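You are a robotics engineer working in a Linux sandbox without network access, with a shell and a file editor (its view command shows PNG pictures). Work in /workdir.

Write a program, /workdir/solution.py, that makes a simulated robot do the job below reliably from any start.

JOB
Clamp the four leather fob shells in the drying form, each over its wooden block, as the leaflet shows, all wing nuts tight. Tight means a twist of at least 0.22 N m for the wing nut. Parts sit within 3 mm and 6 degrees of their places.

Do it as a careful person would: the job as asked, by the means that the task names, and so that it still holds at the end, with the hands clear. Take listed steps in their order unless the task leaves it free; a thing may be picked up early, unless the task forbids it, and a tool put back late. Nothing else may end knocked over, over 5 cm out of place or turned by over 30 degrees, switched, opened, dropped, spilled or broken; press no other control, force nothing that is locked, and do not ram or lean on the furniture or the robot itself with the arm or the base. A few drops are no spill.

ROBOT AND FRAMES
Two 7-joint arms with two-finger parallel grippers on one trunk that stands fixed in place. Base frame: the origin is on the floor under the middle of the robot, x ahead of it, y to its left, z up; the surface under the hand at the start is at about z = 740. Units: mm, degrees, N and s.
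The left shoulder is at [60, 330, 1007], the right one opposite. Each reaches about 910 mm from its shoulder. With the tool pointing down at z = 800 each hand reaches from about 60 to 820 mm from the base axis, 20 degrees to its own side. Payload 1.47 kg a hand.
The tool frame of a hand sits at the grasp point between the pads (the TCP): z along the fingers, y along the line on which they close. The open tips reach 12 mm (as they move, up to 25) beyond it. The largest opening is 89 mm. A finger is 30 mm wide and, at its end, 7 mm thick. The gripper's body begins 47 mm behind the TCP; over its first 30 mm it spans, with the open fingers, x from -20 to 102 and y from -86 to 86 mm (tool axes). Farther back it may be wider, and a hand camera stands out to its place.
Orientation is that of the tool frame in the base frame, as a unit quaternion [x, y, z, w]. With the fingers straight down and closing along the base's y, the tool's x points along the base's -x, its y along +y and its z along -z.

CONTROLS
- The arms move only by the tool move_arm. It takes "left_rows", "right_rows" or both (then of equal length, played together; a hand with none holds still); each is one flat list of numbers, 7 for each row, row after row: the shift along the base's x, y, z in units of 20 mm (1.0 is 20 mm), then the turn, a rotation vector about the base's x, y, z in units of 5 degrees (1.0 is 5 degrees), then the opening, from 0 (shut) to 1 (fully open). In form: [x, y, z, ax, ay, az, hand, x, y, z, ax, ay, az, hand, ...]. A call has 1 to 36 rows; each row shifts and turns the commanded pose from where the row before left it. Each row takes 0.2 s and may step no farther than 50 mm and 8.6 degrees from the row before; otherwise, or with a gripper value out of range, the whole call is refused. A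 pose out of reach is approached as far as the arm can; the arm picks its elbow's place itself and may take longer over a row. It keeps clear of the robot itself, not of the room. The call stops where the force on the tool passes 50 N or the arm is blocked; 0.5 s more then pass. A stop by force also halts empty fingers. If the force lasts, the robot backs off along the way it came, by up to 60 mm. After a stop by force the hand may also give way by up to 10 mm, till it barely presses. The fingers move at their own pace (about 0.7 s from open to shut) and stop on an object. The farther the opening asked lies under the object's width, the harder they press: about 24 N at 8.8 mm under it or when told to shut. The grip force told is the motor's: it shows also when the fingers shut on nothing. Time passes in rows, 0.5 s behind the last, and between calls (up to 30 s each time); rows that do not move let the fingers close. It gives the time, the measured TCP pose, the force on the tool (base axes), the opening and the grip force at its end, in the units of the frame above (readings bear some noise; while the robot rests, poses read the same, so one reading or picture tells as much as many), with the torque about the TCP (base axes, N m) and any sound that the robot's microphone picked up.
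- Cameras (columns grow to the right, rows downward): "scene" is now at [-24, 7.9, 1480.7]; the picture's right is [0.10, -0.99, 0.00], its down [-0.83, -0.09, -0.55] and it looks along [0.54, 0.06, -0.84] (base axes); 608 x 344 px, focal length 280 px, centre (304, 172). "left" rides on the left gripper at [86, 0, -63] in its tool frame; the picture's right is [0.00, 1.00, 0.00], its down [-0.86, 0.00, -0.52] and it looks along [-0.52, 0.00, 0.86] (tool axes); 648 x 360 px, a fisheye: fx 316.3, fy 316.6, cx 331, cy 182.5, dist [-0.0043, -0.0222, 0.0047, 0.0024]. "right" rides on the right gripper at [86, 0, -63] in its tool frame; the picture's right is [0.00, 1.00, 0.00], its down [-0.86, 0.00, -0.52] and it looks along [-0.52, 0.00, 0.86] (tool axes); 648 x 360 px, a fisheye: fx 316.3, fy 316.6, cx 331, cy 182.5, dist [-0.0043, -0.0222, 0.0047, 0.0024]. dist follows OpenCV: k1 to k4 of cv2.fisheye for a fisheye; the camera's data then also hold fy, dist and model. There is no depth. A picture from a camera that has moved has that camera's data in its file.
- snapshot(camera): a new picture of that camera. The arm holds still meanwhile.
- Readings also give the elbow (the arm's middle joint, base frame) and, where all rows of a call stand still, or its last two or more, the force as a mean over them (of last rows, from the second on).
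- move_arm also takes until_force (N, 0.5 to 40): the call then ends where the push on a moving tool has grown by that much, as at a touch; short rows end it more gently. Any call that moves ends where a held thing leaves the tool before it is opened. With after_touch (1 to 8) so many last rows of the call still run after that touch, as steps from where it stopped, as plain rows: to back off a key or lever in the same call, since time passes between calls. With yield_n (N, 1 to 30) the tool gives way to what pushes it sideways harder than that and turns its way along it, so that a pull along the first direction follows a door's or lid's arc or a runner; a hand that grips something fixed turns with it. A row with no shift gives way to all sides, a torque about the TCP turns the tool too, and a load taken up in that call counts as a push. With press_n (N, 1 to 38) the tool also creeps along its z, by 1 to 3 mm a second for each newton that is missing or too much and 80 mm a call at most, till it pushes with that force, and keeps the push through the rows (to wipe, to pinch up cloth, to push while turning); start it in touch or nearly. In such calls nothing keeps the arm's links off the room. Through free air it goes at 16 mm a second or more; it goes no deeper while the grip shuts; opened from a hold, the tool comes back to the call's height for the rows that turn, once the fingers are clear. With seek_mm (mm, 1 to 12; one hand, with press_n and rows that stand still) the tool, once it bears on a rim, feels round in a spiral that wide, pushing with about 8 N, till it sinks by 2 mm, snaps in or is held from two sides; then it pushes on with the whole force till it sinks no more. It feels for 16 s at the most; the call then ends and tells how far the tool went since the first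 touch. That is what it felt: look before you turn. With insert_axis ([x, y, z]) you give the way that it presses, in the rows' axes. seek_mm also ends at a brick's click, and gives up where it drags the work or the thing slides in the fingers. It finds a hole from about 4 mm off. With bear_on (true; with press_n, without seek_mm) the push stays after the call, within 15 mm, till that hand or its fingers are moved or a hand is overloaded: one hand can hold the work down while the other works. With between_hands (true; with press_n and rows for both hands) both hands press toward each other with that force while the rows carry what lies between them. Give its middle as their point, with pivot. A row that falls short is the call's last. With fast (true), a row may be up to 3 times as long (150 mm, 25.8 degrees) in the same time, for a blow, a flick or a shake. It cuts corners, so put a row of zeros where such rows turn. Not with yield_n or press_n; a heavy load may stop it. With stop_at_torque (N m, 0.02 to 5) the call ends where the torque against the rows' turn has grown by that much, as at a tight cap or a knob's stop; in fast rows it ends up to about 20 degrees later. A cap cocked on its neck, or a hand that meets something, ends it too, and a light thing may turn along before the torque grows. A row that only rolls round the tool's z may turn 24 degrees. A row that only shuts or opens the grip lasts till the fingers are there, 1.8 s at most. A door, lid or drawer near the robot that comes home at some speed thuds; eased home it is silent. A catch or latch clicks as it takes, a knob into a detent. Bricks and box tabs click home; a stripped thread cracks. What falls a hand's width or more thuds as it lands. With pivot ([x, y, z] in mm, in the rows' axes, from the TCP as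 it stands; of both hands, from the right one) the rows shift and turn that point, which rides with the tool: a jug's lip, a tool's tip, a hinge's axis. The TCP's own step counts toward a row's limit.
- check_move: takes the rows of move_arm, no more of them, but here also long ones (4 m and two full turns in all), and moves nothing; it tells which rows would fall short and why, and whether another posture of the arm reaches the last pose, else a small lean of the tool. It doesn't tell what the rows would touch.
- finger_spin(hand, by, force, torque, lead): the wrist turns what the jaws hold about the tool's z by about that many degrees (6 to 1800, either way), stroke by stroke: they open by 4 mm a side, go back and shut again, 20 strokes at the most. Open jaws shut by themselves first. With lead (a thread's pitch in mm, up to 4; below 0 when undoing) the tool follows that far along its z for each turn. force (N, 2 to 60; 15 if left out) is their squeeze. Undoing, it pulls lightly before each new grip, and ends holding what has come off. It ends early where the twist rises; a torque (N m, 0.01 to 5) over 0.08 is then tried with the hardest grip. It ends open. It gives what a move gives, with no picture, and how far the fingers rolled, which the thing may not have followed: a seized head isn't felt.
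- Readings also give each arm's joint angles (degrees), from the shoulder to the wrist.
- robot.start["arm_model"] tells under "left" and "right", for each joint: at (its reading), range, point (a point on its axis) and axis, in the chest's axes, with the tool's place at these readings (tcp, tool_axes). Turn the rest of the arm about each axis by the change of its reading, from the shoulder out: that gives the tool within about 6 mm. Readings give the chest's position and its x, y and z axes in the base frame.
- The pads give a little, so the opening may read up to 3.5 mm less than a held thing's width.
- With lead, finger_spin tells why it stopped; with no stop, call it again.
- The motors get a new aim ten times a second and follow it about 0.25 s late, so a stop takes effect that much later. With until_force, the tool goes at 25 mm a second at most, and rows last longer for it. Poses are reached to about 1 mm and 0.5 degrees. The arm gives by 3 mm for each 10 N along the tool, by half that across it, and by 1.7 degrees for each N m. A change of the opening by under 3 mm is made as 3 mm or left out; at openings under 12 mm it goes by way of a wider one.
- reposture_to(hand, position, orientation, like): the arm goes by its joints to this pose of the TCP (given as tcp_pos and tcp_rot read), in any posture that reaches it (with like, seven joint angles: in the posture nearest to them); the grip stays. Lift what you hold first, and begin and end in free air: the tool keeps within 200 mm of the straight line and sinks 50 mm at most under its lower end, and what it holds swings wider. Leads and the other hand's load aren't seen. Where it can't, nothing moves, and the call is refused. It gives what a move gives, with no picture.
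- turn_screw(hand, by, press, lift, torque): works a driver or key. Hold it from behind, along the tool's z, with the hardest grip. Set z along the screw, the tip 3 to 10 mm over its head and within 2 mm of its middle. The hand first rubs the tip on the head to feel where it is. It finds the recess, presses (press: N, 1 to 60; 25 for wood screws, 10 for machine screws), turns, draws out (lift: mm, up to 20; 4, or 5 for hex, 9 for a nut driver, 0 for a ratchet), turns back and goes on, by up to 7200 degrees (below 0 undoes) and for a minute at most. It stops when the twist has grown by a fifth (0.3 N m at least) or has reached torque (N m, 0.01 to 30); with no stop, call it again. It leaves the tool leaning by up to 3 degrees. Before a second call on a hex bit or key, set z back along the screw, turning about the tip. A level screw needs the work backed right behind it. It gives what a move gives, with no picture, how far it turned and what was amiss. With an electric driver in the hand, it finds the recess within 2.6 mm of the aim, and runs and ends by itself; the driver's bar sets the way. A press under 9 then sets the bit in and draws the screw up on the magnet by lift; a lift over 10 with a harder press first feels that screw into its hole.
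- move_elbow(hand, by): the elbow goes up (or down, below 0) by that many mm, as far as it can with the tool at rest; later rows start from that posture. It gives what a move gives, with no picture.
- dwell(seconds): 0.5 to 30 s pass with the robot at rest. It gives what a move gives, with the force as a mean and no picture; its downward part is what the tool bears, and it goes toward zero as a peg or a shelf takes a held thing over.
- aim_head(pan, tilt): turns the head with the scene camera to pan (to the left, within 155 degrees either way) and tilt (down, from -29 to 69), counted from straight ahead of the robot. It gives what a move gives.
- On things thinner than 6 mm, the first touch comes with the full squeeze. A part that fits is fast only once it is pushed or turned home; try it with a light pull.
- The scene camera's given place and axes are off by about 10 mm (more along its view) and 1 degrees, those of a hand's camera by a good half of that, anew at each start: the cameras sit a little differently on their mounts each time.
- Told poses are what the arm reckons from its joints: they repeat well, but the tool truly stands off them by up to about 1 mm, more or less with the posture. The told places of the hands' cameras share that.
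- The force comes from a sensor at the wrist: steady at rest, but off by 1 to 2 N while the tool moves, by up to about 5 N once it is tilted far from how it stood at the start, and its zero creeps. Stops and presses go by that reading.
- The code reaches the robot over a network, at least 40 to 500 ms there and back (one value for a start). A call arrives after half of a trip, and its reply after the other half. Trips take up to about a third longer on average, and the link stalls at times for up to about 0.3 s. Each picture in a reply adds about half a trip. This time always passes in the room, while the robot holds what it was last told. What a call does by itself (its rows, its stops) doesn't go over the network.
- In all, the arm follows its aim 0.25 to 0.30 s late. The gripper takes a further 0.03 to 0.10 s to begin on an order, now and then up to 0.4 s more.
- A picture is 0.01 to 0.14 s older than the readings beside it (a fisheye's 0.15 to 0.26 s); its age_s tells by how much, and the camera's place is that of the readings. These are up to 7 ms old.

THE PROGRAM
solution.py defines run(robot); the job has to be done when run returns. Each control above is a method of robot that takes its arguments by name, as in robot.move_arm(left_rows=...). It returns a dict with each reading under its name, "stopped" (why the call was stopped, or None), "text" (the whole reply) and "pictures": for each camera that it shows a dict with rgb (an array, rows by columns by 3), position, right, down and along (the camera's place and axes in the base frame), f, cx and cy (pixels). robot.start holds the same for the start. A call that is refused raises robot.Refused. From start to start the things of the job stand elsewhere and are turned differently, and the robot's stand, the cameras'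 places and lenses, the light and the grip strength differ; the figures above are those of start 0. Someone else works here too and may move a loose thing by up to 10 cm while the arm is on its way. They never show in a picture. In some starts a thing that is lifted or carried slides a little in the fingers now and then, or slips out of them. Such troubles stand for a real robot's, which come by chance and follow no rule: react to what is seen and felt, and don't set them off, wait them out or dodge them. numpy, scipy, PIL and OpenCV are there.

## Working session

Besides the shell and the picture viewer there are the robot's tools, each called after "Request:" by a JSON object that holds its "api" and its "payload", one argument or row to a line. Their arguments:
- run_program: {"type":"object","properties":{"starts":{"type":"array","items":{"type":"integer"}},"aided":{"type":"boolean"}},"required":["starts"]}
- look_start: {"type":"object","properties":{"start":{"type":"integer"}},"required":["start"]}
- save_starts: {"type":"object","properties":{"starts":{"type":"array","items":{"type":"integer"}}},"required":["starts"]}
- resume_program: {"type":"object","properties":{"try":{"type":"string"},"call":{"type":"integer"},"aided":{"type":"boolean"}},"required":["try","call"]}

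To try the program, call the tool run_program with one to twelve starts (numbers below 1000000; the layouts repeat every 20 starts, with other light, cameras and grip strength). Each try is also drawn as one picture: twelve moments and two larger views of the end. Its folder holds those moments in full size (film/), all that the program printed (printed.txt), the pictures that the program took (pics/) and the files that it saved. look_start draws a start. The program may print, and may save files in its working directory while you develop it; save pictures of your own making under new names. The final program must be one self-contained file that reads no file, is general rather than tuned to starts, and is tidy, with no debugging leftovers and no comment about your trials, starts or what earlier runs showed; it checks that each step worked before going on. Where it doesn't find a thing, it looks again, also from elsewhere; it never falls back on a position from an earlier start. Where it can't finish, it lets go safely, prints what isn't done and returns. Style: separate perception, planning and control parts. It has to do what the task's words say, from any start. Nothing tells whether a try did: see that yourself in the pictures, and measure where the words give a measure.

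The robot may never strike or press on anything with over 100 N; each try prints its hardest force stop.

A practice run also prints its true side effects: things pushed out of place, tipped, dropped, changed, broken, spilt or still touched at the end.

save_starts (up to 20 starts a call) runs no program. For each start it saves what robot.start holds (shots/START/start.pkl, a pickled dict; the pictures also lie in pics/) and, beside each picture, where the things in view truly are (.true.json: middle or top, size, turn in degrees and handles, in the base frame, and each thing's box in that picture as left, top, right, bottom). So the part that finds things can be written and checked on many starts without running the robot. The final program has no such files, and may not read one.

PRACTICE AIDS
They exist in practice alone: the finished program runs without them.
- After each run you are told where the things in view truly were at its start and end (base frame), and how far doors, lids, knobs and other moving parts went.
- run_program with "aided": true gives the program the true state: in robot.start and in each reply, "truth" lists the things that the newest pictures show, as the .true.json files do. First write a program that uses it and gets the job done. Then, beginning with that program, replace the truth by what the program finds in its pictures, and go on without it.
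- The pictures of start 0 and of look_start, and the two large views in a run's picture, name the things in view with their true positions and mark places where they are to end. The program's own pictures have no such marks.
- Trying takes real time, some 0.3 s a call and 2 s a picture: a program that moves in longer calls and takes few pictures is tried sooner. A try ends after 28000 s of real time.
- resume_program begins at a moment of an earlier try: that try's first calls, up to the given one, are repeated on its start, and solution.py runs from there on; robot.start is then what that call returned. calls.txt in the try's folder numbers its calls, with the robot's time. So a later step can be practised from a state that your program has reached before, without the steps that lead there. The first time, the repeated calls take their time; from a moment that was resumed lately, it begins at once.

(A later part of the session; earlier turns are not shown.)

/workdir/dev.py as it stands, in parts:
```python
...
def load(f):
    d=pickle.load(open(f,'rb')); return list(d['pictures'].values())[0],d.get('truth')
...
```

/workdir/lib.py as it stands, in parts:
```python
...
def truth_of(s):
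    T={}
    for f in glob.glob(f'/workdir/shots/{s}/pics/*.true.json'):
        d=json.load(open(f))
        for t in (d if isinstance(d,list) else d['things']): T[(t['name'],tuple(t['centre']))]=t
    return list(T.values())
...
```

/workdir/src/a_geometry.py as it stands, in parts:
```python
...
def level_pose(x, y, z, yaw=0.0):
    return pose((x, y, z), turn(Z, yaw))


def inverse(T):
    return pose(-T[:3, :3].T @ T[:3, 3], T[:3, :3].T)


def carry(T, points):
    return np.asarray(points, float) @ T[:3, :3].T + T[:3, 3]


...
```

```bash
cd /workdir; cat src/b_shapes.py
```

```text
# ======================================================================================
# Shapes: what the parts look like and where they belong
# ======================================================================================

# Kinds of edge: a body's outline, a dark hole, the rim of a bright face, an engraved line.
OUTLINE, HOLE, RIM, LINE = range(4)


def outline(circles, grow=0.0, step=2.5):
    """Points and outward normals round the convex hull of circles (x, y, r), given anticlockwise."""
    circles = np.array(circles, float)
    sides = [0.0]
    if len(circles) > 1:
        runs = np.roll(circles, -1, 0) - circles
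        sides = np.arctan2(runs[:, 1], runs[:, 0]) - np.arccos(-runs[:, 2] / np.hypot(runs[:, 0], runs[:, 1]))
    points, normals = [], []
    for i, (x, y, r) in enumerate(circles):
        sweep = (sides[i] - sides[i - 1]) % (2 * np.pi) or 2 * np.pi
        count = int(max(sweep * r / step, sweep * 3) + 1)
        angles = sides[i - 1] + sweep * (np.arange(count) + 0.5) / count
        normals.append(np.c_[np.cos(angles), np.sin(angles)])
        points.append((x, y) + (r + grow) * normals[-1])
        if len(circles) > 1:
            side = np.array([np.cos(sides[i]), np.sin(sides[i])])
            ends = [c[:2] + (c[2] + grow) * side for c in (circles[i], circles[(i + 1) % len(circles)])]
            count = int(norm(ends[1] - ends[0]) / step + 1)
            points.append(np.linspace(*ends, 2 * count + 1)[1::2])
            normals.append(np.tile(side, (count, 1)))
    return np.vstack(points), np.vstack(normals)


def oblong(length, width, radius):
    corners = ((1, 1), (-1, 1), (-1, -1), (1, -1))
    return [(i * (length / 2 - radius), j * (width / 2 - radius), radius) for i, j in corners]


def disc(radius, x=0.0, y=0.0):
    return [(x, y, radius)]


def placed(circles, T):
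    return [(*carry(T, (x, y, 0))[:2], r) for x, y, r in circles]


def at_height(points, z):
    return np.c_[points, np.full(len(points), z)]


def solid(circles, profile):
    """A convex body as a stack of outlines; the profile lists (height, growth)."""
    return np.vstack([at_height(outline(circles, grow)[0], z) for z, grow in profile])


def box(xs, ys, zs):
    return np.array(list(itertools.product(xs, ys, zs)), float)


def domed(bottom, top, fillet, grow=0.0):
    angles = np.radians([0, 20, 40, 60, 75, 90])
    return [(bottom, grow)] + [(top - fillet * (1 - np.sin(a)), grow - fillet * (1 - np.cos(a))) for a in angles]


def mark(circles, z, style, grow=0.0, face=1, cut_out=False, step=2.5):
    """An edge on a level face, as rows of point, normal, the side it is seen from, and style."""
    points, normals = outline(circles, grow, step)
    normals = at_height(-normals if cut_out else normals, 0)
    return np.c_[at_height(points, z), normals, np.full(len(points), face), np.full(len(points), style)]


class Shape:
    """Convex bodies and edges on their faces. Only the `drawn` bodies show their outlines."""

    def __init__(self, name, bodies, marks=(), drawn=None, period=360, colour=None):
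        self.name, self.bodies, self.period, self.colour = name, bodies, period, colour
        self.drawn = bodies if drawn is None else drawn
        self.marks = np.vstack(marks) if marks else np.zeros((0, 8))
        self.points = np.vstack(bodies)
        self.middle = (self.points.min(0) + self.points.max(0)) / 2
        self.height = self.points[:, 2].max()
        self.radius = np.linalg.norm(self.points[:, :2], axis=1).max()

    def bottom(self, T):
        return carry(T, self.points)[:, 2].min()

    def centre(self, T):
        return carry(T, self.middle)

    def twins(self, T):
        """The poses in which the shape looks just as it does at T."""
        return [T @ level_pose(0, 0, 0, yaw) for yaw in np.arange(0, 360, self.period)]


# Colours are (log red / green, log green / blue), counted from the colour of the mat.
MAT, GREY, WOOD, TAN, BROWN, BRASS = np.array(
    [(0, 0), (0.19, -0.14), (0.37, 0.21), (0.38, 0.14), (0.54, 0.10), (0.43, 0.62)])

SQUARE = oblong(52, 33, 7)
OVAL = [(-10.0, 0, 17.4), (16.6, 0, 13.0)]
PIN_OFFSET = {"square": 10.0, "oval": 15.0}
FOOTPRINT = {"square": SQUARE, "oval": OVAL}

# The origin of the base is in the middle of its top face, that of every other shape in its underside.
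BASE_THICKNESS, FLANGE, FRAME_THICKNESS, WASHER_THICKNESS = 16.0, 3.0, 10.0, 4.0
PIN_HEIGHT, STUD_HEIGHT, KNOB_HEIGHT, BLOCK_HEIGHT, SHELL_HEIGHT = 10.0, 29.5, 28.0, 14.0, 17.0
HUB_RADIUS, HUB_HEIGHT, WING_SPAN, WING_TIP_HEIGHT, THREAD_PITCH = 8.3, 11.0, 38.0, 16.0, 1.25
SEATS = [("oval", level_pose(44, -34, 0)), ("square", level_pose(45, 34, 0)),
         ("oval", level_pose(-44, 34, 0, 180)), ("square", level_pose(-45, -34, 0))]
STUDS = [(108, 45), (-108, -45), (108, -45), (-108, 45)]


def block_shape(form):
    holes = [mark(disc(3.1, x), z, HOLE, face=face, step=1.0)
             for x in (-PIN_OFFSET[form], PIN_OFFSET[form]) for z, face in ((BLOCK_HEIGHT, 1), (0, -1))]
    return Shape(form + " block", [solid(FOOTPRINT[form], domed(0, BLOCK_HEIGHT, 5.3))], holes,
                 period=180 if form == "square" else 360, colour=WOOD)


def shell_shape(form):
    bodies = [solid(FOOTPRINT[form], [(0, 13.1), (FLANGE, 13.1)]),
              solid(FOOTPRINT[form], domed(FLANGE, SHELL_HEIGHT, 8.0, 3.0))]
    return Shape(form + " shell", bodies, period=180 if form == "square" else 360,
                 colour=BROWN if form == "square" else TAN)


def stud_body(x, y, foot=0.0):
    return solid(disc(3.9, x, y), [(foot, 0), (STUD_HEIGHT - 1, 0), (STUD_HEIGHT, -0.9)])


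def base_shape():
    plate = oblong(260, 150, 0.3)
    pins = [solid(placed(disc(2.6, x), seat), domed(0, PIN_HEIGHT, 1.5))
            for form, seat in SEATS for x in (-PIN_OFFSET[form], PIN_OFFSET[form])]
    marks = [mark(plate, 0, RIM, step=3.0)] + [mark(placed(FOOTPRINT[form], seat), 0, LINE) for form, seat in SEATS]
    bodies = [solid(plate, [(-BASE_THICKNESS, 0), (0, 0)])] + pins + [stud_body(x, y) for x, y in STUDS]
    return Shape("base", bodies, marks, drawn=pins, period=180, colour=GREY)


def frame_shape():
    plate, top = oblong(250, 135, 7.7), FRAME_THICKNESS
    knob = solid(disc(10.5), [(top, -2), (top + 13, 0), (top + KNOB_HEIGHT, 0)])
    marks = [mark(plate, top, RIM, step=3.0)]
    marks += [mark(placed(FOOTPRINT[form], seat), top, RIM, grow=4.6, cut_out=True) for form, seat in SEATS]
    marks += [mark(disc(4.6, x, y), top, RIM, cut_out=True) for x, y in STUDS]
    return Shape("frame", [solid(plate, [(0, 0), (top, 0)]), knob], marks, drawn=[], period=180, colour=GREY)


def nut_shape():
    wing = np.array([(7, 3.2), (10.6, 3.2), (17.3, 9.8), (19, 13), (19, 19.4), (16.6, 22), (12.4, 22),
                     (10.4, 20.5), (6.4, 11.5)])
    wings = [np.vstack([np.c_[side * wing[:, 0], np.full(len(wing), y), wing[:, 1]] for y in (-1.7, 1.7)])
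             for side in (-1, 1)]
    hub = solid(disc(HUB_RADIUS), [(0, 0), (HUB_HEIGHT, -0.2)])
    holes = [mark(disc(4.3), z, HOLE, face=face, step=1.0) for z, face in ((HUB_HEIGHT - 0.5, 1), (0, -1))]
    return Shape("wing nut", [hub] + wings, holes, period=180, colour=GREY)


BLOCK = {form: block_shape(form) for form in FOOTPRINT}
SHELL = {form: shell_shape(form) for form in FOOTPRINT}
BASE, FRAME, NUT = base_shape(), frame_shape(), nut_shape()
WASHER = Shape("washer", [solid(disc(12.1), [(0, -0.4), (0.5, 0), (3.5, 0), (WASHER_THICKNESS, -0.4)])],
               [mark(disc(4.5), z, HOLE, face=face, step=1.0) for z, face in ((WASHER_THICKNESS, 1), (0, -1))],
               period=30, colour=BRASS)


def fingertip(gap):
    """How far the tips reach beyond the TCP: the fingers swing on arms."""
    return float(np.interp(gap, (0, 18, 27, 40, 53, 71, 89), (24.4, 25.2, 25.0, 24.1, 22.5, 18.3, 12.3)))


def finger_bodies(gap):
    """The two fingers in the tool frame."""
    tip, half = fingertip(gap), gap / 2
    finger = [box((-15, 15), (half, half + 7), (tip - 24, tip)),
              box((-15, 15), (half, half + 13), (tip - 52, tip - 22)),
              box((-18, 18), (max(half - 12, 0), half + 24), (-50, tip - 50))]
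    return finger + [body * (1, -1, 1) for body in finger]
```

```bash
cd /workdir; cat src/c_perception.py
```

```text
# ======================================================================================
# Perception: shapes are found by colour, then laid onto the edges in the pictures
# ======================================================================================

CAMERA_MOUNT = pose((86.1, 0, -63), turn(Y, -31.15) @ turn(Z, 90))
FLAT = (20, 20, 5, 1, 1, 30)  # Spreads of a guessed pose: x, y, z in mm, turns about them in degrees.
LOOSE = (20, 20, 6, 12, 12, 30)


def blur(image, sigma):
    return cv2.GaussianBlur(image, (0, 0), sigma)


def sample(image, pixels):
    pixels = pixels.astype(np.float32)
    return cv2.remap(image, pixels[..., 0], pixels[..., 1], cv2.INTER_LINEAR, borderMode=cv2.BORDER_REPLICATE)


def fill_hull(image, pixels, value):
    cv2.fillConvexPoly(image, cv2.convexHull(np.round(pixels).astype(np.int32)), value)


def round_kernel(size):
    return cv2.getStructuringElement(cv2.MORPH_ELLIPSE, (size, size))


class Grid:
    """A level map whose columns run along x and whose rows run along y."""

    def __init__(self, low, high, cell):
        self.low, self.cell = np.array(low[:2], float), cell
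        self.columns, self.rows = ((np.array(high[:2]) - self.low) / cell + 1).astype(int)

    def pixels(self, points):
        return (np.asarray(points)[..., :2] - self.low) / self.cell

    def places(self, pixels):
        return np.asarray(pixels) * self.cell + self.low

    def all_places(self, z):
        places = self.places(np.dstack(np.meshgrid(np.arange(self.columns), np.arange(self.rows))))
        return np.dstack([places, np.full(places.shape[:2], z)])


class Optics:
    """What is learnt about one camera: how it sits on its mount, and how it shows the mat."""

    def __init__(self):
        self.correction = np.eye(4)
        self.mat_samples = []

    def mat_colour(self, tones):
        """The mat's colour as this camera shows it, over all its pictures that have much mat in them."""
        brightness, red, yellow = tones.reshape(-1, 3)[::7].T
        green = (yellow - red > 0.2) & (red < -0.03) & (brightness > np.log(40))
        if green.mean() > 0.12:
            self.mat_samples.append((np.median(red[green]), np.median(yellow[green])))
        return np.median(self.mat_samples, axis=0) if self.mat_samples else np.array([-0.13, 0.24])


class View:
    """One picture with its camera. The gap of the fingers is given for a hand's camera."""

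    def __init__(self, picture, optics, gap=None):
        axes = np.column_stack([picture["right"], picture["down"], picture["along"]])
        self.told = pose(picture["position"], Rotation.from_matrix(axes).as_matrix())
        self.tool = self.told @ inverse(CAMERA_MOUNT)
        self.optics, self.gap = optics, gap
        self.focal = np.array([picture["f"], picture.get("fy", picture["f"])])
        self.centre = np.array([picture["cx"], picture["cy"]])
        self.fisheye = picture["dist"] if picture.get("model") == "fisheye" else None
        self.rgb = blur(picture["rgb"].astype(np.float32), 0.7)
        self.size = np.array(self.rgb.shape[1::-1])
        logs = np.log(blur(self.rgb, 0.7) + 4)
        self.tones = np.dstack([logs[..., 1], logs[..., 0] - logs[..., 1], logs[..., 1] - logs[..., 2]])
        self.tones[..., 1:] -= optics.mat_colour(self.tones)
        self.edge_maps = None

    @property
    def camera(self):
        return self.told @ self.optics.correction

    @property
    def eye(self):
        return self.camera[:3, 3]

    def project(self, points, camera=None):
        camera = self.camera if camera is None else camera
        seen = (np.asarray(points) - camera[:3, 3]) @ camera[:3, :3]
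        if self.fisheye is None:
            return seen[..., :2] / np.maximum(seen[..., 2:], 1) * self.focal + self.centre
        radius = np.linalg.norm(seen[..., :2], axis=-1, keepdims=True) + 1e-9
        angle = np.arctan2(radius, seen[..., 2:])
        bent = angle * np.polyval(np.r_[self.fisheye[::-1], 1], np.minimum(angle, 1.4) ** 2)
        return seen[..., :2] * bent / radius * self.focal + self.centre

    def on_level(self, pixels, z):
        """Where the lines of sight through these pixels meet the level z."""
        plane = (np.asarray(pixels, float) - self.centre) / self.focal
        bent = np.linalg.norm(plane, axis=-1, keepdims=True) + 1e-9
        angle = np.arctan(bent)
        if self.fisheye is not None:
            for _ in range(8):
                angle = bent / np.polyval(np.r_[self.fisheye[::-1], 1], angle ** 2)
        rays = np.concatenate([plane * np.sin(angle) / bent, np.cos(angle)], -1) @ self.camera[:3, :3].T
        return self.eye + rays * (z - self.eye[2]) / np.minimum(rays[..., 2:], -1e-3)

    def hidden(self, covers=()):
        """Mask of what the picture's border, the fingers and the covers (shape, pose) hide."""
        mask = np.ones(self.size[::-1], np.uint8)
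        mask[1:-1, 1:-1] = 0
        bodies = [carry(T, body) for shape, T in covers for body in shape.bodies]
        if self.gap is not None:
            bodies += [carry(self.tool, body) for body in finger_bodies(self.gap)]
            columns, rows = np.meshgrid(np.arange(self.size[0]), np.arange(self.size[1]))
            mask[np.hypot(columns - self.centre[0], rows - self.centre[1]) > self.focal[0]] = 1
        for body in bodies:
            fill_hull(mask, self.project(body), 1)
        return cv2.dilate(mask, round_kernel(7)).astype(np.float32)

    def from_above(self, grid, z, covers=()):
        """The tones of the level z on a grid, and where they are known."""
        pixels = self.project(grid.all_places(z))
        return sample(self.tones, pixels), sample(self.hidden(covers), pixels) < 0.5

    def oriented_edges(self):
        """How much edge there is near each pixel across each of eight directions, from 0 to 1."""
        if self.edge_maps is None:
            scaled = self.tones * np.float32((1, 2, 1.5))
            dx, dy = (cv2.Sobel(scaled, -1, i, 1 - i) / 8 for i in (1, 0))
            across = [np.linalg.norm(dx * np.cos(a) + dy * np.sin(a), axis=2) for a in np.arange(8) * np.pi / 8]
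            self.edge_maps = np.array([
                blur(cv2.dilate(np.tanh(np.maximum(across[k] - across[(k + 4) % 8], 0) / 0.05).astype(np.float32),
                                round_kernel(3)), 0.8) for k in range(8)])
        return self.edge_maps


def edge_normals(corners):
    sides = np.roll(corners, -1, 0) - corners
    return unit(np.c_[sides[:, 1], -sides[:, 0]])


def contour(shape, T, view, step=3.0):
    """The shape's edges as the view would show them: points of the shape, normals in the picture, styles."""
    hulls = []
    for body in shape.drawn:
        pixels = view.project(carry(T, body))
        order = cv2.convexHull(pixels.astype(np.float32), returnPoints=False)[:, 0]
        hulls.append((body[order], pixels[order]))
    rows = []
    for points, corners in hulls:
        lengths = np.linalg.norm(np.roll(corners, -1, 0) - corners, axis=1)
        run = np.r_[0, np.cumsum(lengths)]
        along = np.arange(step / 2, run[-1], step)
        side = np.searchsorted(run, along) - 1
        share = ((along - run[side]) / lengths[side])[:, None]
        between = points[side] + share * (np.roll(points, -1, 0) - points)[side]
        pixels = corners[side] + share * (np.roll(corners, -1, 0) - corners)[side]
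        outside = np.ones(len(side), bool)
        for _, other in hulls:
            if other is not corners:
                normals = edge_normals(other)
                outside &= (pixels @ normals.T - (other * normals).sum(1)).max(1) > 1
        rows.append(np.c_[between, edge_normals(corners)[side], np.full(len(side), OUTLINE)][outside])
    marks = shape.marks[unit(view.eye - carry(T, shape.marks[:, :3])) @ T[:3, 2] * shape.marks[:, 6] > 0.3]
    places, outward = carry(T, marks[:, :3]), marks[:, 3:6] @ T[:3, :3].T
    tangents = view.project(places + 0.1 * np.cross(T[:3, 2], outward)) - view.project(places)
    rows.append(np.c_[marks[:, :3], unit(np.c_[-tangents[:, 1], tangents[:, 0]]) * marks[:, 6:7], marks[:, 7]])
    rows = np.vstack(rows)
    return rows[:, :3], rows[:, 3:5], rows[:, 5].astype(int)


class Edges:
    """For each visible point of a shape's contour, the best edge of the picture within `reach` pixels."""

    def __init__(self, shape, T, view, hidden, reach):
        points, normals, styles = contour(shape, T, view)
        pixels = view.project(carry(T, points))
        visible = sample(hidden, pixels[:, None])[:, 0] < 0.5 if len(points) else np.zeros(0, bool)
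        self.view, self.total = view, len(points)
        self.points, self.normals, self.styles = points[visible], normals[visible], styles[visible]
        self.found, self.strength = pixels[visible], np.zeros(visible.sum())
        if visible.any():
            self._search(reach)

    def _search(self, reach):
        offsets = np.arange(-reach - 2.5, reach + 2.51, 0.5)
        colours = sample(self.view.rgb, self.found[:, None] + offsets[:, None] * self.normals[:, None])
        colours /= colours.mean(1, keepdims=True) + 12
        change = colours[:, 6:-2] - colours[:, 2:-6]
        brighter = change.mean(2)
        hue = np.hypot(change[..., 0] - change[..., 1], 0.7 * (change[..., 1] - change[..., 2]))
        groove = ((colours[:, 8:] + colours[:, :-8]) / 2 - colours[:, 4:-4]).mean(2)
        response = np.choose(self.styles[:, None], [np.hypot(brighter, 2.5 * hue), brighter, -brighter, 2 * groove])
        offsets = offsets[4:-4]
        peak = (response[:, 1:-1] >= response[:, :-2]) & (response[:, 1:-1] > response[:, 2:])
        merit = np.where(peak, response[:, 1:-1], 0) * np.exp(-0.5 * (offsets[1:-1] / reach) ** 2)
        best, index = merit.argmax(1) + 1, np.arange(len(merit))
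        before, top, after = (response[index, best + k] for k in (-1, 0, 1))
        fine = np.clip((after - before) / (2 * np.maximum(2 * top - before - after, 1e-6)), -1, 1)
        self.found = self.found + (offsets[best] + 0.5 * fine)[:, None] * self.normals
        self.strength = np.where(merit.max(1) > 0, np.clip((top - 0.025) / 0.1, 0, 1), 0)

    def misses(self, T, camera=None):
        return ((self.view.project(carry(T, self.points), camera) - self.found) * self.normals).sum(1)

    def agreement(self, T):
        return np.sqrt(self.strength) * np.exp(-0.5 * (self.misses(T) / 1.0) ** 2)


def robust_step(misses, weights, offset, spread, softness):
    """Gauss-Newton step for misses(step), drawn toward -offset with the given spread."""
    step, probe = np.zeros(len(offset)), 0.02
    start = misses(step)
    slopes = np.column_stack([(misses(probe * axis) - start) / probe for axis in np.eye(len(step))])
    prior = np.diag(1 / np.square(np.asarray(spread, float)))
    for _ in range(6):
        weighted = slopes.T * weights / (1 + ((start + slopes @ step) / softness) ** 2)
        step = -np.linalg.solve(weighted @ slopes + prior, weighted @ start + prior @ offset)
    return step


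class Sighting:
    """A fitted pose. `quality` is the share of the visible contour that lies on edges of the picture."""

    def __init__(self, shape, T, quality=0.0, visible=0.0, holes=1.0):
        self.shape, self.pose, self.quality, self.visible, self.holes = shape, T, quality, visible, holes

    @property
    def centre(self):
        return self.shape.centre(self.pose)


def fit(shape, guess, views, spread, reaches=(6, 4, 2, 2), covers=(), axes=np.eye(3), start=None):
    """Lay the shape onto the views. The spread of the guess is given along `axes`."""
    both_axes = np.kron(np.eye(2), axes)
    hidden = [view.hidden(covers) for view in views]
    T = guess if start is None else start
    for reach in reaches:
        edges = [Edges(shape, T, view, mask, reach) for view, mask in zip(views, hidden)]
        weights = np.concatenate([e.strength * np.where(e.styles == HOLE, 2, 1) for e in edges])
        step = robust_step(lambda s: np.concatenate([e.misses(nudged(T, both_axes @ s)) for e in edges]),
                           weights, both_axes.T @ difference(T, guess), spread, max(reach / 3, 0.7))
        T = nudged(T, both_axes @ step)
    agreements = [e.agreement(T) for e in edges]
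    on_holes = np.concatenate([a[e.styles == HOLE] for a, e in zip(agreements, edges)])
    quality = min((a.mean() for a in agreements if len(a) >= 10), default=0.0)
    visible = max(len(e.points) / max(e.total, 1) for e in edges)
    return Sighting(shape, T, quality, visible, on_holes.mean() if len(on_holes) >= 10 else 1.0)


def slide(shape, guesses, view, reach, covers=()):
    """Slide each guess over the picture by up to `reach` mm. Gives the best level shift of each, best first."""
    maps = view.oriented_edges()
    hidden = view.hidden(covers) > 0.5
    maps = np.where(hidden, np.float32(0.25), maps)
    results = []
    for T in guesses:
        middle = shape.centre(T)
        scale = view.focal[0] / norm(middle - view.eye)
        steps = np.unique(np.round(np.linspace(-reach * scale, reach * scale, 25)).astype(int))
        shifts = np.array(list(itertools.product(steps, steps)))
        points, normals, _ = contour(shape, T, view)
        keep = slice(None, None, len(points) // 150 + 1)
        pixels = np.round(view.project(carry(T, points[keep]))).astype(int)[:, None] + shifts
        pixels = np.clip(pixels, 0, view.size - 1)
        direction = np.round(np.arctan2(normals[keep, 1], normals[keep, 0]) / (np.pi / 8)).astype(int) % 8
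        scores = maps[direction[:, None], pixels[..., 1], pixels[..., 0]].sum(0) / max(len(pixels), 1)
        moved = view.on_level(view.project(middle) + shifts[scores.argmax()], middle[2])
        results.append((scores.max(), shifted(T, moved - middle)))
    return [T for _, T in sorted(results, key=lambda result: -result[0])]


def colour_of(shape, T, view, covers=()):
    """Median colour of the picture within the shape's outline."""
    mask = np.zeros(view.size[::-1], np.uint8)
    for body in shape.bodies:
        fill_hull(mask, view.project(carry(T, body)), 1)
    inside = (cv2.erode(mask, round_kernel(3)) > 0) & (view.hidden(covers) < 0.5)
    return np.median(view.tones[inside][:, 1:], axis=0) if inside.any() else MAT


def calibrate(views, shape, guess):
    """Fit the camera's place on its mount and the level shape's pose to views from several sides."""
    optics, T = views[0].optics, guess
    hidden = [view.hidden() for view in views]
    for reach in (16, 12, 8, 5, 3, 2, 2):
        edges = [Edges(shape, T, view, mask, reach) for view, mask in zip(views, hidden)]

        def misses(step):
            correction = nudged(optics.correction, step[6:])
            return np.concatenate([e.misses(nudged(T, step[:6]), e.view.told @ correction) for e in edges])

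        offset = np.r_[difference(T, guess), difference(optics.correction, np.eye(4))]
        spread = (30, 30, 10, 0.005, 0.005, 10, 5, 5, 5, 0.6, 0.6, 0.6)
        step = robust_step(misses, np.concatenate([e.strength for e in edges]), offset, spread, max(reach / 3, 0.7))
        T, optics.correction = nudged(T, step[:6]), nudged(optics.correction, step[6:])
    return Sighting(shape, T, np.median([e.agreement(T).mean() for e in edges if len(e.points)]), 1.0)
```

```bash
cd /workdir; cat x/proto.py; cat lib.py; cat build.py mk.sh mont.py
```

```text
import pickle, time
np.set_printoptions(precision=2,suppress=True,linewidth=200)
SHOULDER={'left':np.array([60,330,1007.]),'right':np.array([60,-330,1007.])}
def hand_pose(place,facing):
    return pose(place,turn(Z,facing)@np.diag([1.,-1,-1]))
def facing_of(T): return azimuth(T[:3,0])
class Arm:
    count=0
    def __init__(s,robot,side):
        s.robot,s.side=robot,side; s.optics=Optics(); s.bias=np.zeros(6); s.read(robot.start); s.opening=s.gap/88.8 if s.gap>85 else 0.
        s.opening=min(s.opening,1)
    def read(s,r):
        k=s.side+'_'; s.reply=r
        s.reading=pose(r[k+'tcp_pos'],Rotation.from_quat(r[k+'tcp_rot']).as_matrix())
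        s.gap=r[k+'finger_gap']; s.force=np.array(r[k+'ft_force']); s.torque=np.array(r[k+'ft_torque']); s.joints=np.array(r[k+'joint angles'])
    @property
    def pose(s): return nudged(s.reading,s.bias)
    def call(s,c,**a):
        r=getattr(s.robot,c)(**a); s.read(r); return r
    def state(s,tag=''):
        print(f"[{s.reply['time_s']:.1f}] {s.side} {tag} p",s.pose[:3,3],'face %.1f'%facing_of(s.pose),'gap',s.gap,'grip',s.reply[s.side+'_grip_force'],'F',s.force,'T',s.torque,'q7',s.joints[6],s.reply['stopped'],s.reply.get('sound',''))
    def steps(s,steps,**o):
        for i in range(0,len(steps),36):
            rows=[float(v) for st in steps[i:i+36] for v in (*(st[:3]/20),*(st[3:]/5),s.opening)]
            r=s.call('move_arm',**{s.side+'_rows':rows},**o)
            if r['stopped']: break
        return r
    def rel(s,T): return wrap(facing_of(T)-azimuth(T[:3,3]-SHOULDER[s.side]))
    def move(s,T,step=40,**o):
        d=difference(T,s.pose); n=int(max(norm(d[:3])/step,norm(d[3:])/8)+1)
        return s.steps([d/n]*n,**o)
    def shift(s,v,step=40,**o): return s.move(shifted(s.pose,np.array(v,float)),step,**o)
    def travel(s,T,height):
        A=s.pose; path=[A]
        up=A.copy(); up[2,3]=max(height,A[2,3]); over=T.copy(); over[2,3]=max(height,T[2,3])
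        def line(A,B):
            d=difference(B,A); n=int(max(norm(d[:3])/45,norm(d[3:])/8)+1)
            return [nudged(A,d*(i+1)/n) for i in range(n)]
        path+=line(A,up)
        a0=azimuth(A[:3,3]-SHOULDER[s.side]); a1=azimuth(T[:3,3]-SHOULDER[s.side])
        r0=s.rel(A); 
        q=s.joints[6]*(1 if s.side=='left' else -1); r0=q+wrap(r0-q)
        total=s.rel(T)-r0+wrap(a1-a0)
        lean=to_rotvec(over[:3,:3]@(turn(Z,total)@up[:3,:3]).T)
        n=int(max(norm(over[:3,3]-up[:3,3])/45,(abs(total)+norm(lean))/8)+1)
        for i in range(1,n+1):
            f=i/n; path.append(pose(up[:3,3]*(1-f)+over[:3,3]*f,from_rotvec(lean*f)@turn(Z,total*f)@up[:3,:3]))
        path+=line(over,T)
        return s.steps([difference(b,a) for a,b in zip(path,path[1:])])
    def grip(s,width):
        s.opening=float(np.clip(width/88.8,0,1)); return s.steps([np.zeros(6)])
    def look(s,name=None):
        r=s.robot.snapshot(camera=s.side); v=View(r['pictures'][s.side],s.optics,s.gap); s.truth=r.get('truth')
        s.bias=difference(v.tool,s.reading)
        if name:
            r=dict(r); r['gap']=s.gap; r['correction']=s.optics.correction
            pickle.dump(r,open(name+'.pkl','wb')); cv2.imwrite(name+'.png',r['pictures'][s.side]['rgb'][:,:,::-1])
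        return v
def aim_camera(target,facing,dist,lean=0):
    R=hand_pose((0,0,0),facing)[:3,:3]@turn(Y,lean)
    C=pose((0,0,0),R)@CAMERA_MOUNT
    return pose(np.array(target)-C[:3,2]*dist-C[:3,3],R)
def things(truth,name): return [t for t in truth if t['name']==name]
def calib(arm,frame):
    c=frame[:3,3]; az=azimuth(c-SHOULDER[arm.side]); V=[]
    for rel,lean,d in ((130,15,250),(60,0,230),(-20,25,230),(-110,10,240)):
        if arm.side=='right': rel=-rel
        rel=-rel
        arm.travel(aim_camera(c,az+rel,d,lean),900); arm.state('cal'); V.append(arm.look())
    s=calibrate(V,FRAME,frame); print('calib',s.pose[:3,3],azimuth(s.pose[:3,0]),s.quality,difference(arm.optics.correction,np.eye(4)).tolist())
    return s
def show(tag,s): print(tag,s.shape.name,s.pose[:3,3],'yaw %.2f tilt %.2f q %.2f vis %.2f holes %.2f'%(azimuth(s.pose[:3,0]),tilt(s.pose),s.quality,s.visible,s.holes))
def truth_pose(shape,c,yaw,tl=0):
    T=level_pose(0,0,0,yaw); return shifted(T,np.array(c,float)-shape.centre(T))
def examine(arm,shape,T,facing,name,spread=LOOSE,d=170):
    c=shape.centre(T); V=[]
    for k,f in enumerate((facing+(50 if arm.rel(hand_pose(c,facing))<0 else -50),facing)):
        arm.travel(aim_camera(c,f,d),860); V.append(arm.look(f'{name}_e{k}'))
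    s=fit(shape,T,V,spread,(12,8,5,3,2,2)); show('examined',s); return s
def take(arm,s,G,width,name):
    T=s.pose@G
    arm.grip(width+14); arm.move(shifted(T,-T[:3,2]*30)); arm.move(shifted(T,-T[:3,2]*8)); arm.move(T,4,until_force=6); arm.state('down')
    arm.grip(0); arm.state('grip'); H=inverse(arm.pose)@s.pose; arm.shift((0,0,60)); arm.state('lift')
    v=arm.look(name+'_held'); h=fit(s.shape,v.tool@H,[v],(2,2,2,4,4,6)); show('held',h); H2=inverse(v.tool)@h.pose; print('H change',difference(H2,H)); return H2
def put(arm,shape,H,b,local,above,name,free_yaw=None,covers=(),ref=None):
    ref=ref or BASE
    def tool_for(b,dz):
        T=b@shifted(local,(0,0,dz))
        if free_yaw is not None:
            A=hand_pose((0,0,0),free_yaw); Rn=swing((A@H)[:3,2],Z)@A[:3,:3]; return pose(T[:3,3]-Rn@H[:3,3],Rn)
        return T@inverse(H)
    arm.travel(tool_for(b,above+3),880); arm.state('over')
    for i in range(2):
        v=arm.look(f'{name}_p{i}'); h=fit(shape,v.tool@H,[v],(1,1,1,2,2,2)); show('held',h); H=inverse(v.tool)@h.pose
        bb=fit(ref,b,[v],(3,3,.3,.01,.01,1),covers=[(shape,h.pose)]+[(s,b@T) for s,T in covers]); show('base',bb); b=bb.pose
        print('err',difference(inverse(b)@h.pose,local))
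        arm.move(tool_for(b,above))
    arm.move(tool_for(b,-3),3,until_force=5); arm.state('touch'); print('at',difference(inverse(b)@arm.pose@H,local))
    v=arm.look(name+'_in'); h=fit(shape,v.tool@H,[v],(1,1,1,2,2,2)); print('seen at',difference(inverse(b)@h.pose,local))
    arm.grip(arm.gap+9); arm.state('open'); arm.shift((0,0,60)); v=arm.look(name+'_done')
    s=fit(shape,b@local,[v],(2,2,2,3,3,3)); print('after',difference(inverse(b)@s.pose,local),s.quality)
    return b
import pickle,json,glob,os,sys,time
for f in sorted(glob.glob('/workdir/src/[a-f]_*.py')): exec(compile(open(f).read(),f,'exec'))
def loadp(f):
    d=pickle.load(open(f,'rb')); return list(d['pictures'].values())[0]
def save(n,im): cv2.imwrite('/workdir/v/'+n+'.png',np.ascontiguousarray(im[...,::-1]) if im.ndim==3 else im)
def draw(view,items,sc=1.5,mask=False,im=None):
    im=np.clip(view.rgb,0,255).astype(np.uint8) if im is None else im
    im=cv2.resize((255*(im/255.)**.8).astype(np.uint8),None,fx=sc,fy=sc,interpolation=cv2.INTER_CUBIC)
    if mask:
        m=cv2.resize(view.hidden(),None,fx=sc,fy=sc)>.5; im[cv2.Canny(m.astype(np.uint8)*255,50,100)>0]=(255,0,0)
    for sh,T in items:
        P,n,K=contour(sh,T,view); uv=view.project(carry(T,P))
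        for u in uv:
            x,y=np.round((u+.5)*sc-.5).astype(int)
            if 0<=x<im.shape[1] and 0<=y<im.shape[0]: im[y,x]=(0,255,255)
    return im
np.set_printoptions(precision=2,suppress=True,linewidth=200)
def truth_of(s):
    T={}
    for f in glob.glob(f'/workdir/shots/{s}/pics/*.true.json'):
        d=json.load(open(f))
        for t in (d if isinstance(d,list) else d['things']): T[(t['name'],tuple(t['centre']))]=t
    return list(T.values())
def load_view(f,optics):
    d=pickle.load(open(f,'rb')); p=list(d['pictures'].values())[0]
    if 'correction' in d and np.abs(d['correction']-np.eye(4)).max()>0: optics.correction=d['correction']
    return View(p,optics,d.get('gap'))
def views_of(s,side,names):
    o=Optics(); return [load_view(f'/workdir/runs/009_start{s}/{side}_{n}.pkl',o) for n in names]
import sys
open('solution.py','w').write('\n'.join(open(f).read() for f in sys.argv[1:]))
#!/bin/bash
python3 build.py src/a_geometry.py src/b_shapes.py src/c_perception.py x/proto.py "$@"
import sys
from PIL import Image
out=sys.argv[1]; cols=int(sys.argv[2]); sc=float(sys.argv[3]); fs=sys.argv[4:]
ims=[Image.open(f).convert('RGB') for f in fs]
w=int(max(i.width for i in ims)*sc); h=int(max(i.height for i in ims)*sc)
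W=Image.new('RGB',(w*cols,h*((len(ims)+cols-1)//cols)))
for k,i in enumerate(ims): W.paste(i.resize((int(i.width*sc),int(i.height*sc)),Image.LANCZOS),((k%cols)*w,(k//cols)*h))
W.save(out)
```

View /workdir/start0/pics/000_scene.png

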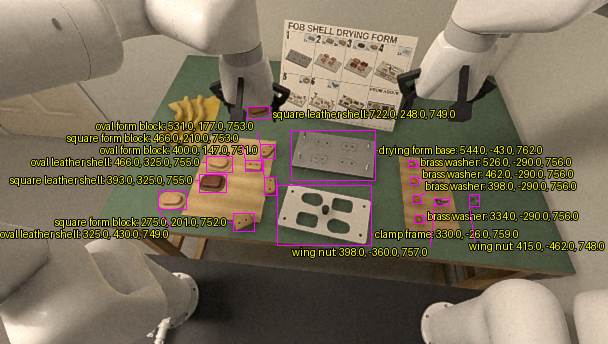

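```bash
cd /workdir; cat x/e8.py; ls runs runs/009_start21; cat runs/009_start21/calls.txt | head -60; python3 mont.py v/m.png 3 0.9 runs/009_start2[1-9]/scene.png runs/009_start3*/scene.png
```

```text
def run(robot):
    t0=time.time(); print('start',t0)
    R=Arm(robot,'right'); L=Arm(robot,'left'); print(L.pose[:3,3],R.pose[:3,3],L.joints,R.joints,robot.start['head pan, tilt'])
    tr=robot.start['truth']; f=things(tr,'clamp frame')[0]; b=things(tr,'drying form base')[0]
    F=level_pose(*f['centre'][:2],740,f['yaw']); c=np.array([*b['centre'][:2],740.])
    for a in (R,L): a.call('move_elbow',hand=a.side,by=100)
    park={'left':hand_pose((250,400,1030),-80),'right':hand_pose((250,-370,1030),80)}
    R.travel(park['right'],1030); R.state('park'); L.travel(park['left'],1030); L.state('park'); print(R.reply['right_elbow'],R.reply['left_elbow'])
    r=robot.snapshot(camera='scene'); pickle.dump(dict(r),open('scene.pkl','wb')); cv2.imwrite('scene.png',r['pictures']['scene']['rgb'][:,:,::-1])
    for a,sg in ((L,1),(R,-1)):
        az=azimuth(F[:3,3]-SHOULDER[a.side]); V=[]
        for k,(rel,lean,d) in enumerate(((-80,10,220),(0,0,200),(70,25,220),(130,5,190))):
            a.travel(aim_camera(F[:3,3]+(0,0,10),az+sg*rel,d,lean),870); V.append(a.look(f'{a.side}_cal{k}'))
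        s=calibrate(V,FRAME,F); print('calib',s.pose[:3,3],azimuth(s.pose[:3,0]),s.quality,difference(a.optics.correction,np.eye(4)))
        a.travel(aim_camera(c+(0,0,16),sg*140,300,15),930); a.state('base'); a.look(f'{a.side}_base')
        for k,dy in enumerate((170,320,470)):
            eye=c+(-50 if sg>0 else -100,sg*dy,320)
            if sg<0: eye[1]=max(eye[1]+30,-420)
            T=hand_pose((0,0,0),sg*90)@pose((0,0,0),turn(Y,18)); T=shifted(T,eye-carry(T,CAMERA_MOUNT[:3,3])) if sg>0 else None
            if sg<0: T=hand_pose((0,0,0),90)@pose((0,0,0),turn(Y,18)); T=shifted(T,eye+(0,60,0)-carry(T,CAMERA_MOUNT[:3,3]))
            a.travel(T,950); a.state('survey'); a.look(f'{a.side}_s{k}')
        a.travel(park[a.side],1000)
    print('end',time.time(),time.time()-t0)
runs:
002_start0
003_start0
004_start4
005_start0
006_start0
007_start0
008_start0
009_start21
009_start22
009_start23
009_start24
009_start25
009_start26
009_start27
009_start28
009_start29
009_start30
009_start31
009_start32

runs/009_start21:
calls.txt
film
film.png
left_base.pkl
left_base.png
left_cal0.pkl
left_cal0.png
left_cal1.pkl
left_cal1.png
left_cal2.pkl
left_cal2.png
left_cal3.pkl
left_cal3.png
left_s0.pkl
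left_s0.png
left_s1.pkl
left_s1.png
left_s2.pkl
left_s2.png
pics
printed.txt
right_base.pkl
right_base.png
right_cal0.pkl
right_cal0.png
right_cal1.pkl
right_cal1.png
right_cal2.pkl
right_cal2.png
right_cal3.pkl
right_cal3.png
right_s0.pkl
right_s0.png
right_s1.pkl
right_s1.png
right_s2.pkl
right_s2.png
scene.pkl
scene.png
solution.py
1 1.5 s move_elbow
2 2.4 s move_elbow
3 9.9 s move_arm
4 13.7 s move_arm
5 13.7 s snapshot
6 17.1 s move_arm
7 17.1 s snapshot
8 20.6 s move_arm
9 20.6 s snapshot
10 24.0 s move_arm
11 24.1 s snapshot
12 27.3 s move_arm
13 27.4 s snapshot
14 35.3 s move_arm
15 36.9 s move_arm
16 36.9 s snapshot
17 44.7 s move_arm
18 46.5 s move_arm
19 46.6 s snapshot
20 48.5 s move_arm
21 48.6 s snapshot
22 50.4 s move_arm
23 50.4 s snapshot
24 56.2 s move_arm
25 58.8 s move_arm
26 58.9 s snapshot
27 62.3 s move_arm
28 62.3 s snapshot
29 65.7 s move_arm
30 65.8 s snapshot
31 69.0 s move_arm
32 69.0 s snapshot
33 72.2 s move_arm
34 72.2 s snapshot
35 79.3 s move_arm
36 79.3 s snapshot
37 81.1 s move_arm
38 81.2 s snapshot
39 82.4 s move_arm
40 82.5 s snapshot
41 84.3 s move_arm
```

View /workdir/v/m.png

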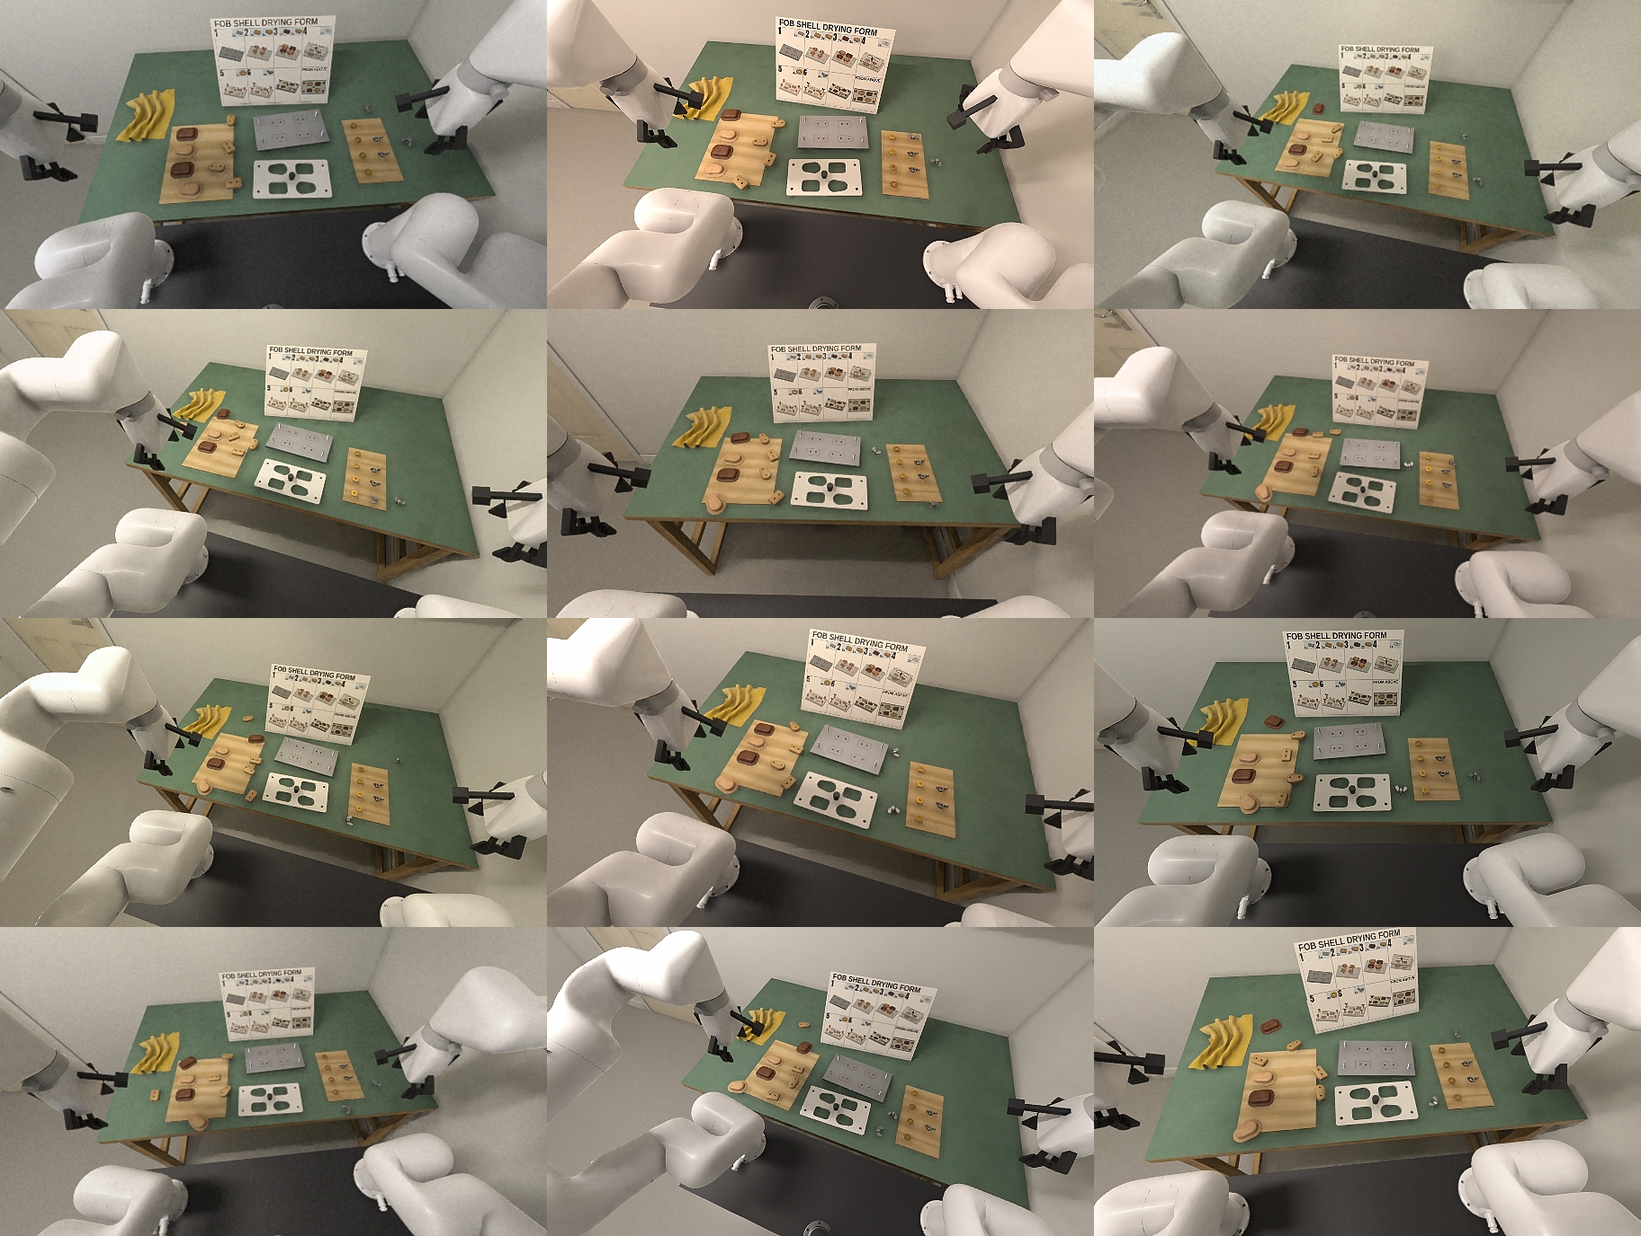

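```bash
cd /workdir; cat > t13.py <<'E'
from lib import *
for s in range(20):
    t=truth_of(s)
    if 21<=s+20<=32: t=t+list(pickle.load(open(f'v/truth{s+20}.pk','rb')).values() if isinstance(pickle.load(open(f'v/truth{s+20}.pk','rb')),dict) else pickle.load(open(f'v/truth{s+20}.pk','rb')))
    if s==0: print({x['name'] for x in t}); print([x for x in t if 'leaf' in x['name']][:1])
    b=[x for x in t if x['name']=='drying form base'][0]; B=level_pose(*b['centre'][:2],0,b['yaw']+90)
    l=[x for x in t if 'leaf' in x['name']]
    r=[(round(np.hypot(x['centre'][0]-60,abs(x['centre'][1])-330)),x['name'][:14],[round(v) for v in x['centre'][:2]]) for x in t if any(k in x['name'] for k in('block','shell','nut','washer'))]
    print(s,b['centre'][:2],round(b['yaw']),[(carry(inverse(B),x['centre']).round(),round(x['yaw']-b['yaw']),x['size']) for x in l[:1]],min(r),max(r))
E
python3 t13.py; ls runs/006_start0 | head -80 | tr '\n' ' '; grep -n "check_move" -A6 explore_lib.py core_dev.py e*.py x/*.py | head -40
```

```text
{'square leather shell', 'oval form block', 'square form block', 'drying form base', 'brass washer', 'clamp frame', 'wing nut', 'oval leather shell'}
[]
0 [544.0, -43.0] -95 [] (251, 'square form bl', [275, 201]) (667, 'square leather', [722, 248])
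1 [480.0, -104.0] -86 [] (224, 'brass washer', [284, -340]) (524, 'oval form bloc', [538, 115])
2 [476.0, 31.0] -84 [] (173, 'square form bl', [233, 320]) (469, 'square leather', [514, 446])
3 [590.0, 52.0] -89 [] (324, 'oval leather s', [373, 413]) (660, 'square leather', [715, 415])
4 [629.0, 103.0] -94 [] (391, 'wing nut', [450, -299]) (668, 'square leather', [708, 494])
5 [679.0, -20.0] -97 [] (368, 'oval leather s', [428, 339]) (669, 'oval form bloc', [721, 226])
6 [513.0, 63.0] -87 [] (243, 'oval leather s', [266, 459]) (564, 'oval form bloc', [618, 250])
7 [591.0, 46.0] -95 [] (280, 'oval leather s', [324, 423]) (704, 'oval form bloc', [762, 386])
8 [592.0, 70.0] -97 [] (282, 'oval leather s', [322, 435]) (578, 'oval form bloc', [637, 305])
9 [543.0, 68.0] -84 [] (239, 'oval leather s', [293, 384]) (586, 'square leather', [645, 369])
10 [598.0, -59.0] -88 [] (247, 'wing nut', [307, -316]) (596, 'oval form bloc', [629, 153])
11 [471.0, 45.0] -94 [] (199, 'square form bl', [259, 333]) (616, 'oval form bloc', [674, 378])
12 [515.0, -102.0] -96 [] (230, 'oval leather s', [288, 302]) (648, 'square leather', [706, 278])
13 [478.0, 56.0] -95 [] (211, 'oval leather s', [237, 444]) (537, 'square leather', [591, 409])
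14 [613.0, 92.0] -91 [] (369, 'wing nut', [429, -313]) (642, 'square leather', [694, 434])
15 [543.0, -29.0] -97 [] (217, 'oval leather s', [276, 350]) (542, 'wing nut', [590, -218])
16 [522.0, 77.0] -92 [] (223, 'square form bl', [274, 268]) (498, 'square leather', [557, 359])
17 [533.0, 81.0] -89 [] (212, 'oval form bloc', [272, 321]) (488, 'square leather', [539, 425])
18 [536.0, -4.0] -88 [] (211, 'oval leather s', [271, 337]) (604, 'oval form bloc', [663, 361])
19 [587.0, 67.0] -89 [] (280, 'oval leather s', [332, 396]) (638, 'oval form bloc', [692, 414])
base.pkl base.png calls.txt film film.png fr_done.pkl fr_done.png fr_e0.pkl fr_e0.png fr_e1.pkl fr_e1.png fr_held.pkl fr_held.png fr_in.pkl fr_in.png fr_p0.pkl fr_p0.png fr_p1.pkl fr_p1.png j0_done.pkl j0_done.png j0_e0.pkl j0_e0.png j0_e1.pkl j0_e1.png j0_held.pkl j0_held.png j0_in.pkl j0_in.png j0_p0.pkl j0_p0.png j0_p1.pkl j0_p1.png j1_done.pkl j1_done.png j1_e0.pkl j1_e0.png j1_e1.pkl j1_e1.png j1_held.pkl j1_held.png j1_in.pkl j1_in.png j1_p0.pkl j1_p0.png j1_p1.pkl j1_p1.png j2_done.pkl j2_done.png j2_e0.pkl j2_e0.png j2_e1.pkl j2_e1.png j2_held.pkl j2_held.png j2_in.pkl j2_in.png j2_p0.pkl j2_p0.png j2_p1.pkl j2_p1.png j3_done.pkl j3_done.png j3_e0.pkl j3_e0.png j3_e1.pkl j3_e1.png j3_held.pkl j3_held.png j3_in.pkl j3_in.png j3_p0.pkl j3_p0.png j3_p1.pkl j3_p1.png j4_done.pkl j4_done.png j4_e0.pkl j4_e0.png j4_e1.pkl e3.py:25:    print(robot.check_move(right_rows=[15,15,-5,0,0,0,1])['text'])
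e3.py-26-    b.go('left',[500,250,900],Rz(90)@DOWN,op=0); el('left')
e3.py-27-    b.go('left',[629,260,820]); b.go('left',[629,260,772])
e3.py-28-    b.last=robot.move_arm(left_rows=[0,-.1,0,0,0,0,0]*15,until_force=25); print(b.last['text'])
e3.py-29-    b.go('left',[629,260,820])
e3.py-30-    b.go('left',[500,250,900],op=1)
e3.py-31-    q=robot.reposture_to(hand='left',position=[500,300,900],orientation=[float(x) for x in Rot.from_matrix(Rz(180)@DOWN).as_quat()],like=[0,0,0,110,0,60,0]); print(q['text']); b.last=q
```

```bash
cd /workdir; python3 mont.py v/m.png 3 0.85 runs/006_start0/j{4,5,6,7}_e1.png runs/006_start0/j{4,7}_p1.png runs/006_start0/fr_{e0,e1,p1}.png; grep -rn "falls short\|fall short\|would" runs/004_start4/printed.txt | head; ls runs/006_start0/pics | tail -3; grep -n "leaf" -r runs/009_start22/*.txt | head -3
```

```text
88:right hand would fall short: row 1 (row 1: the arm is stretched; short by 97.0 mm and 0.0 degrees; no clear posture reaches the last pose from here)
233_left.png
236_left.json
236_left.png
```

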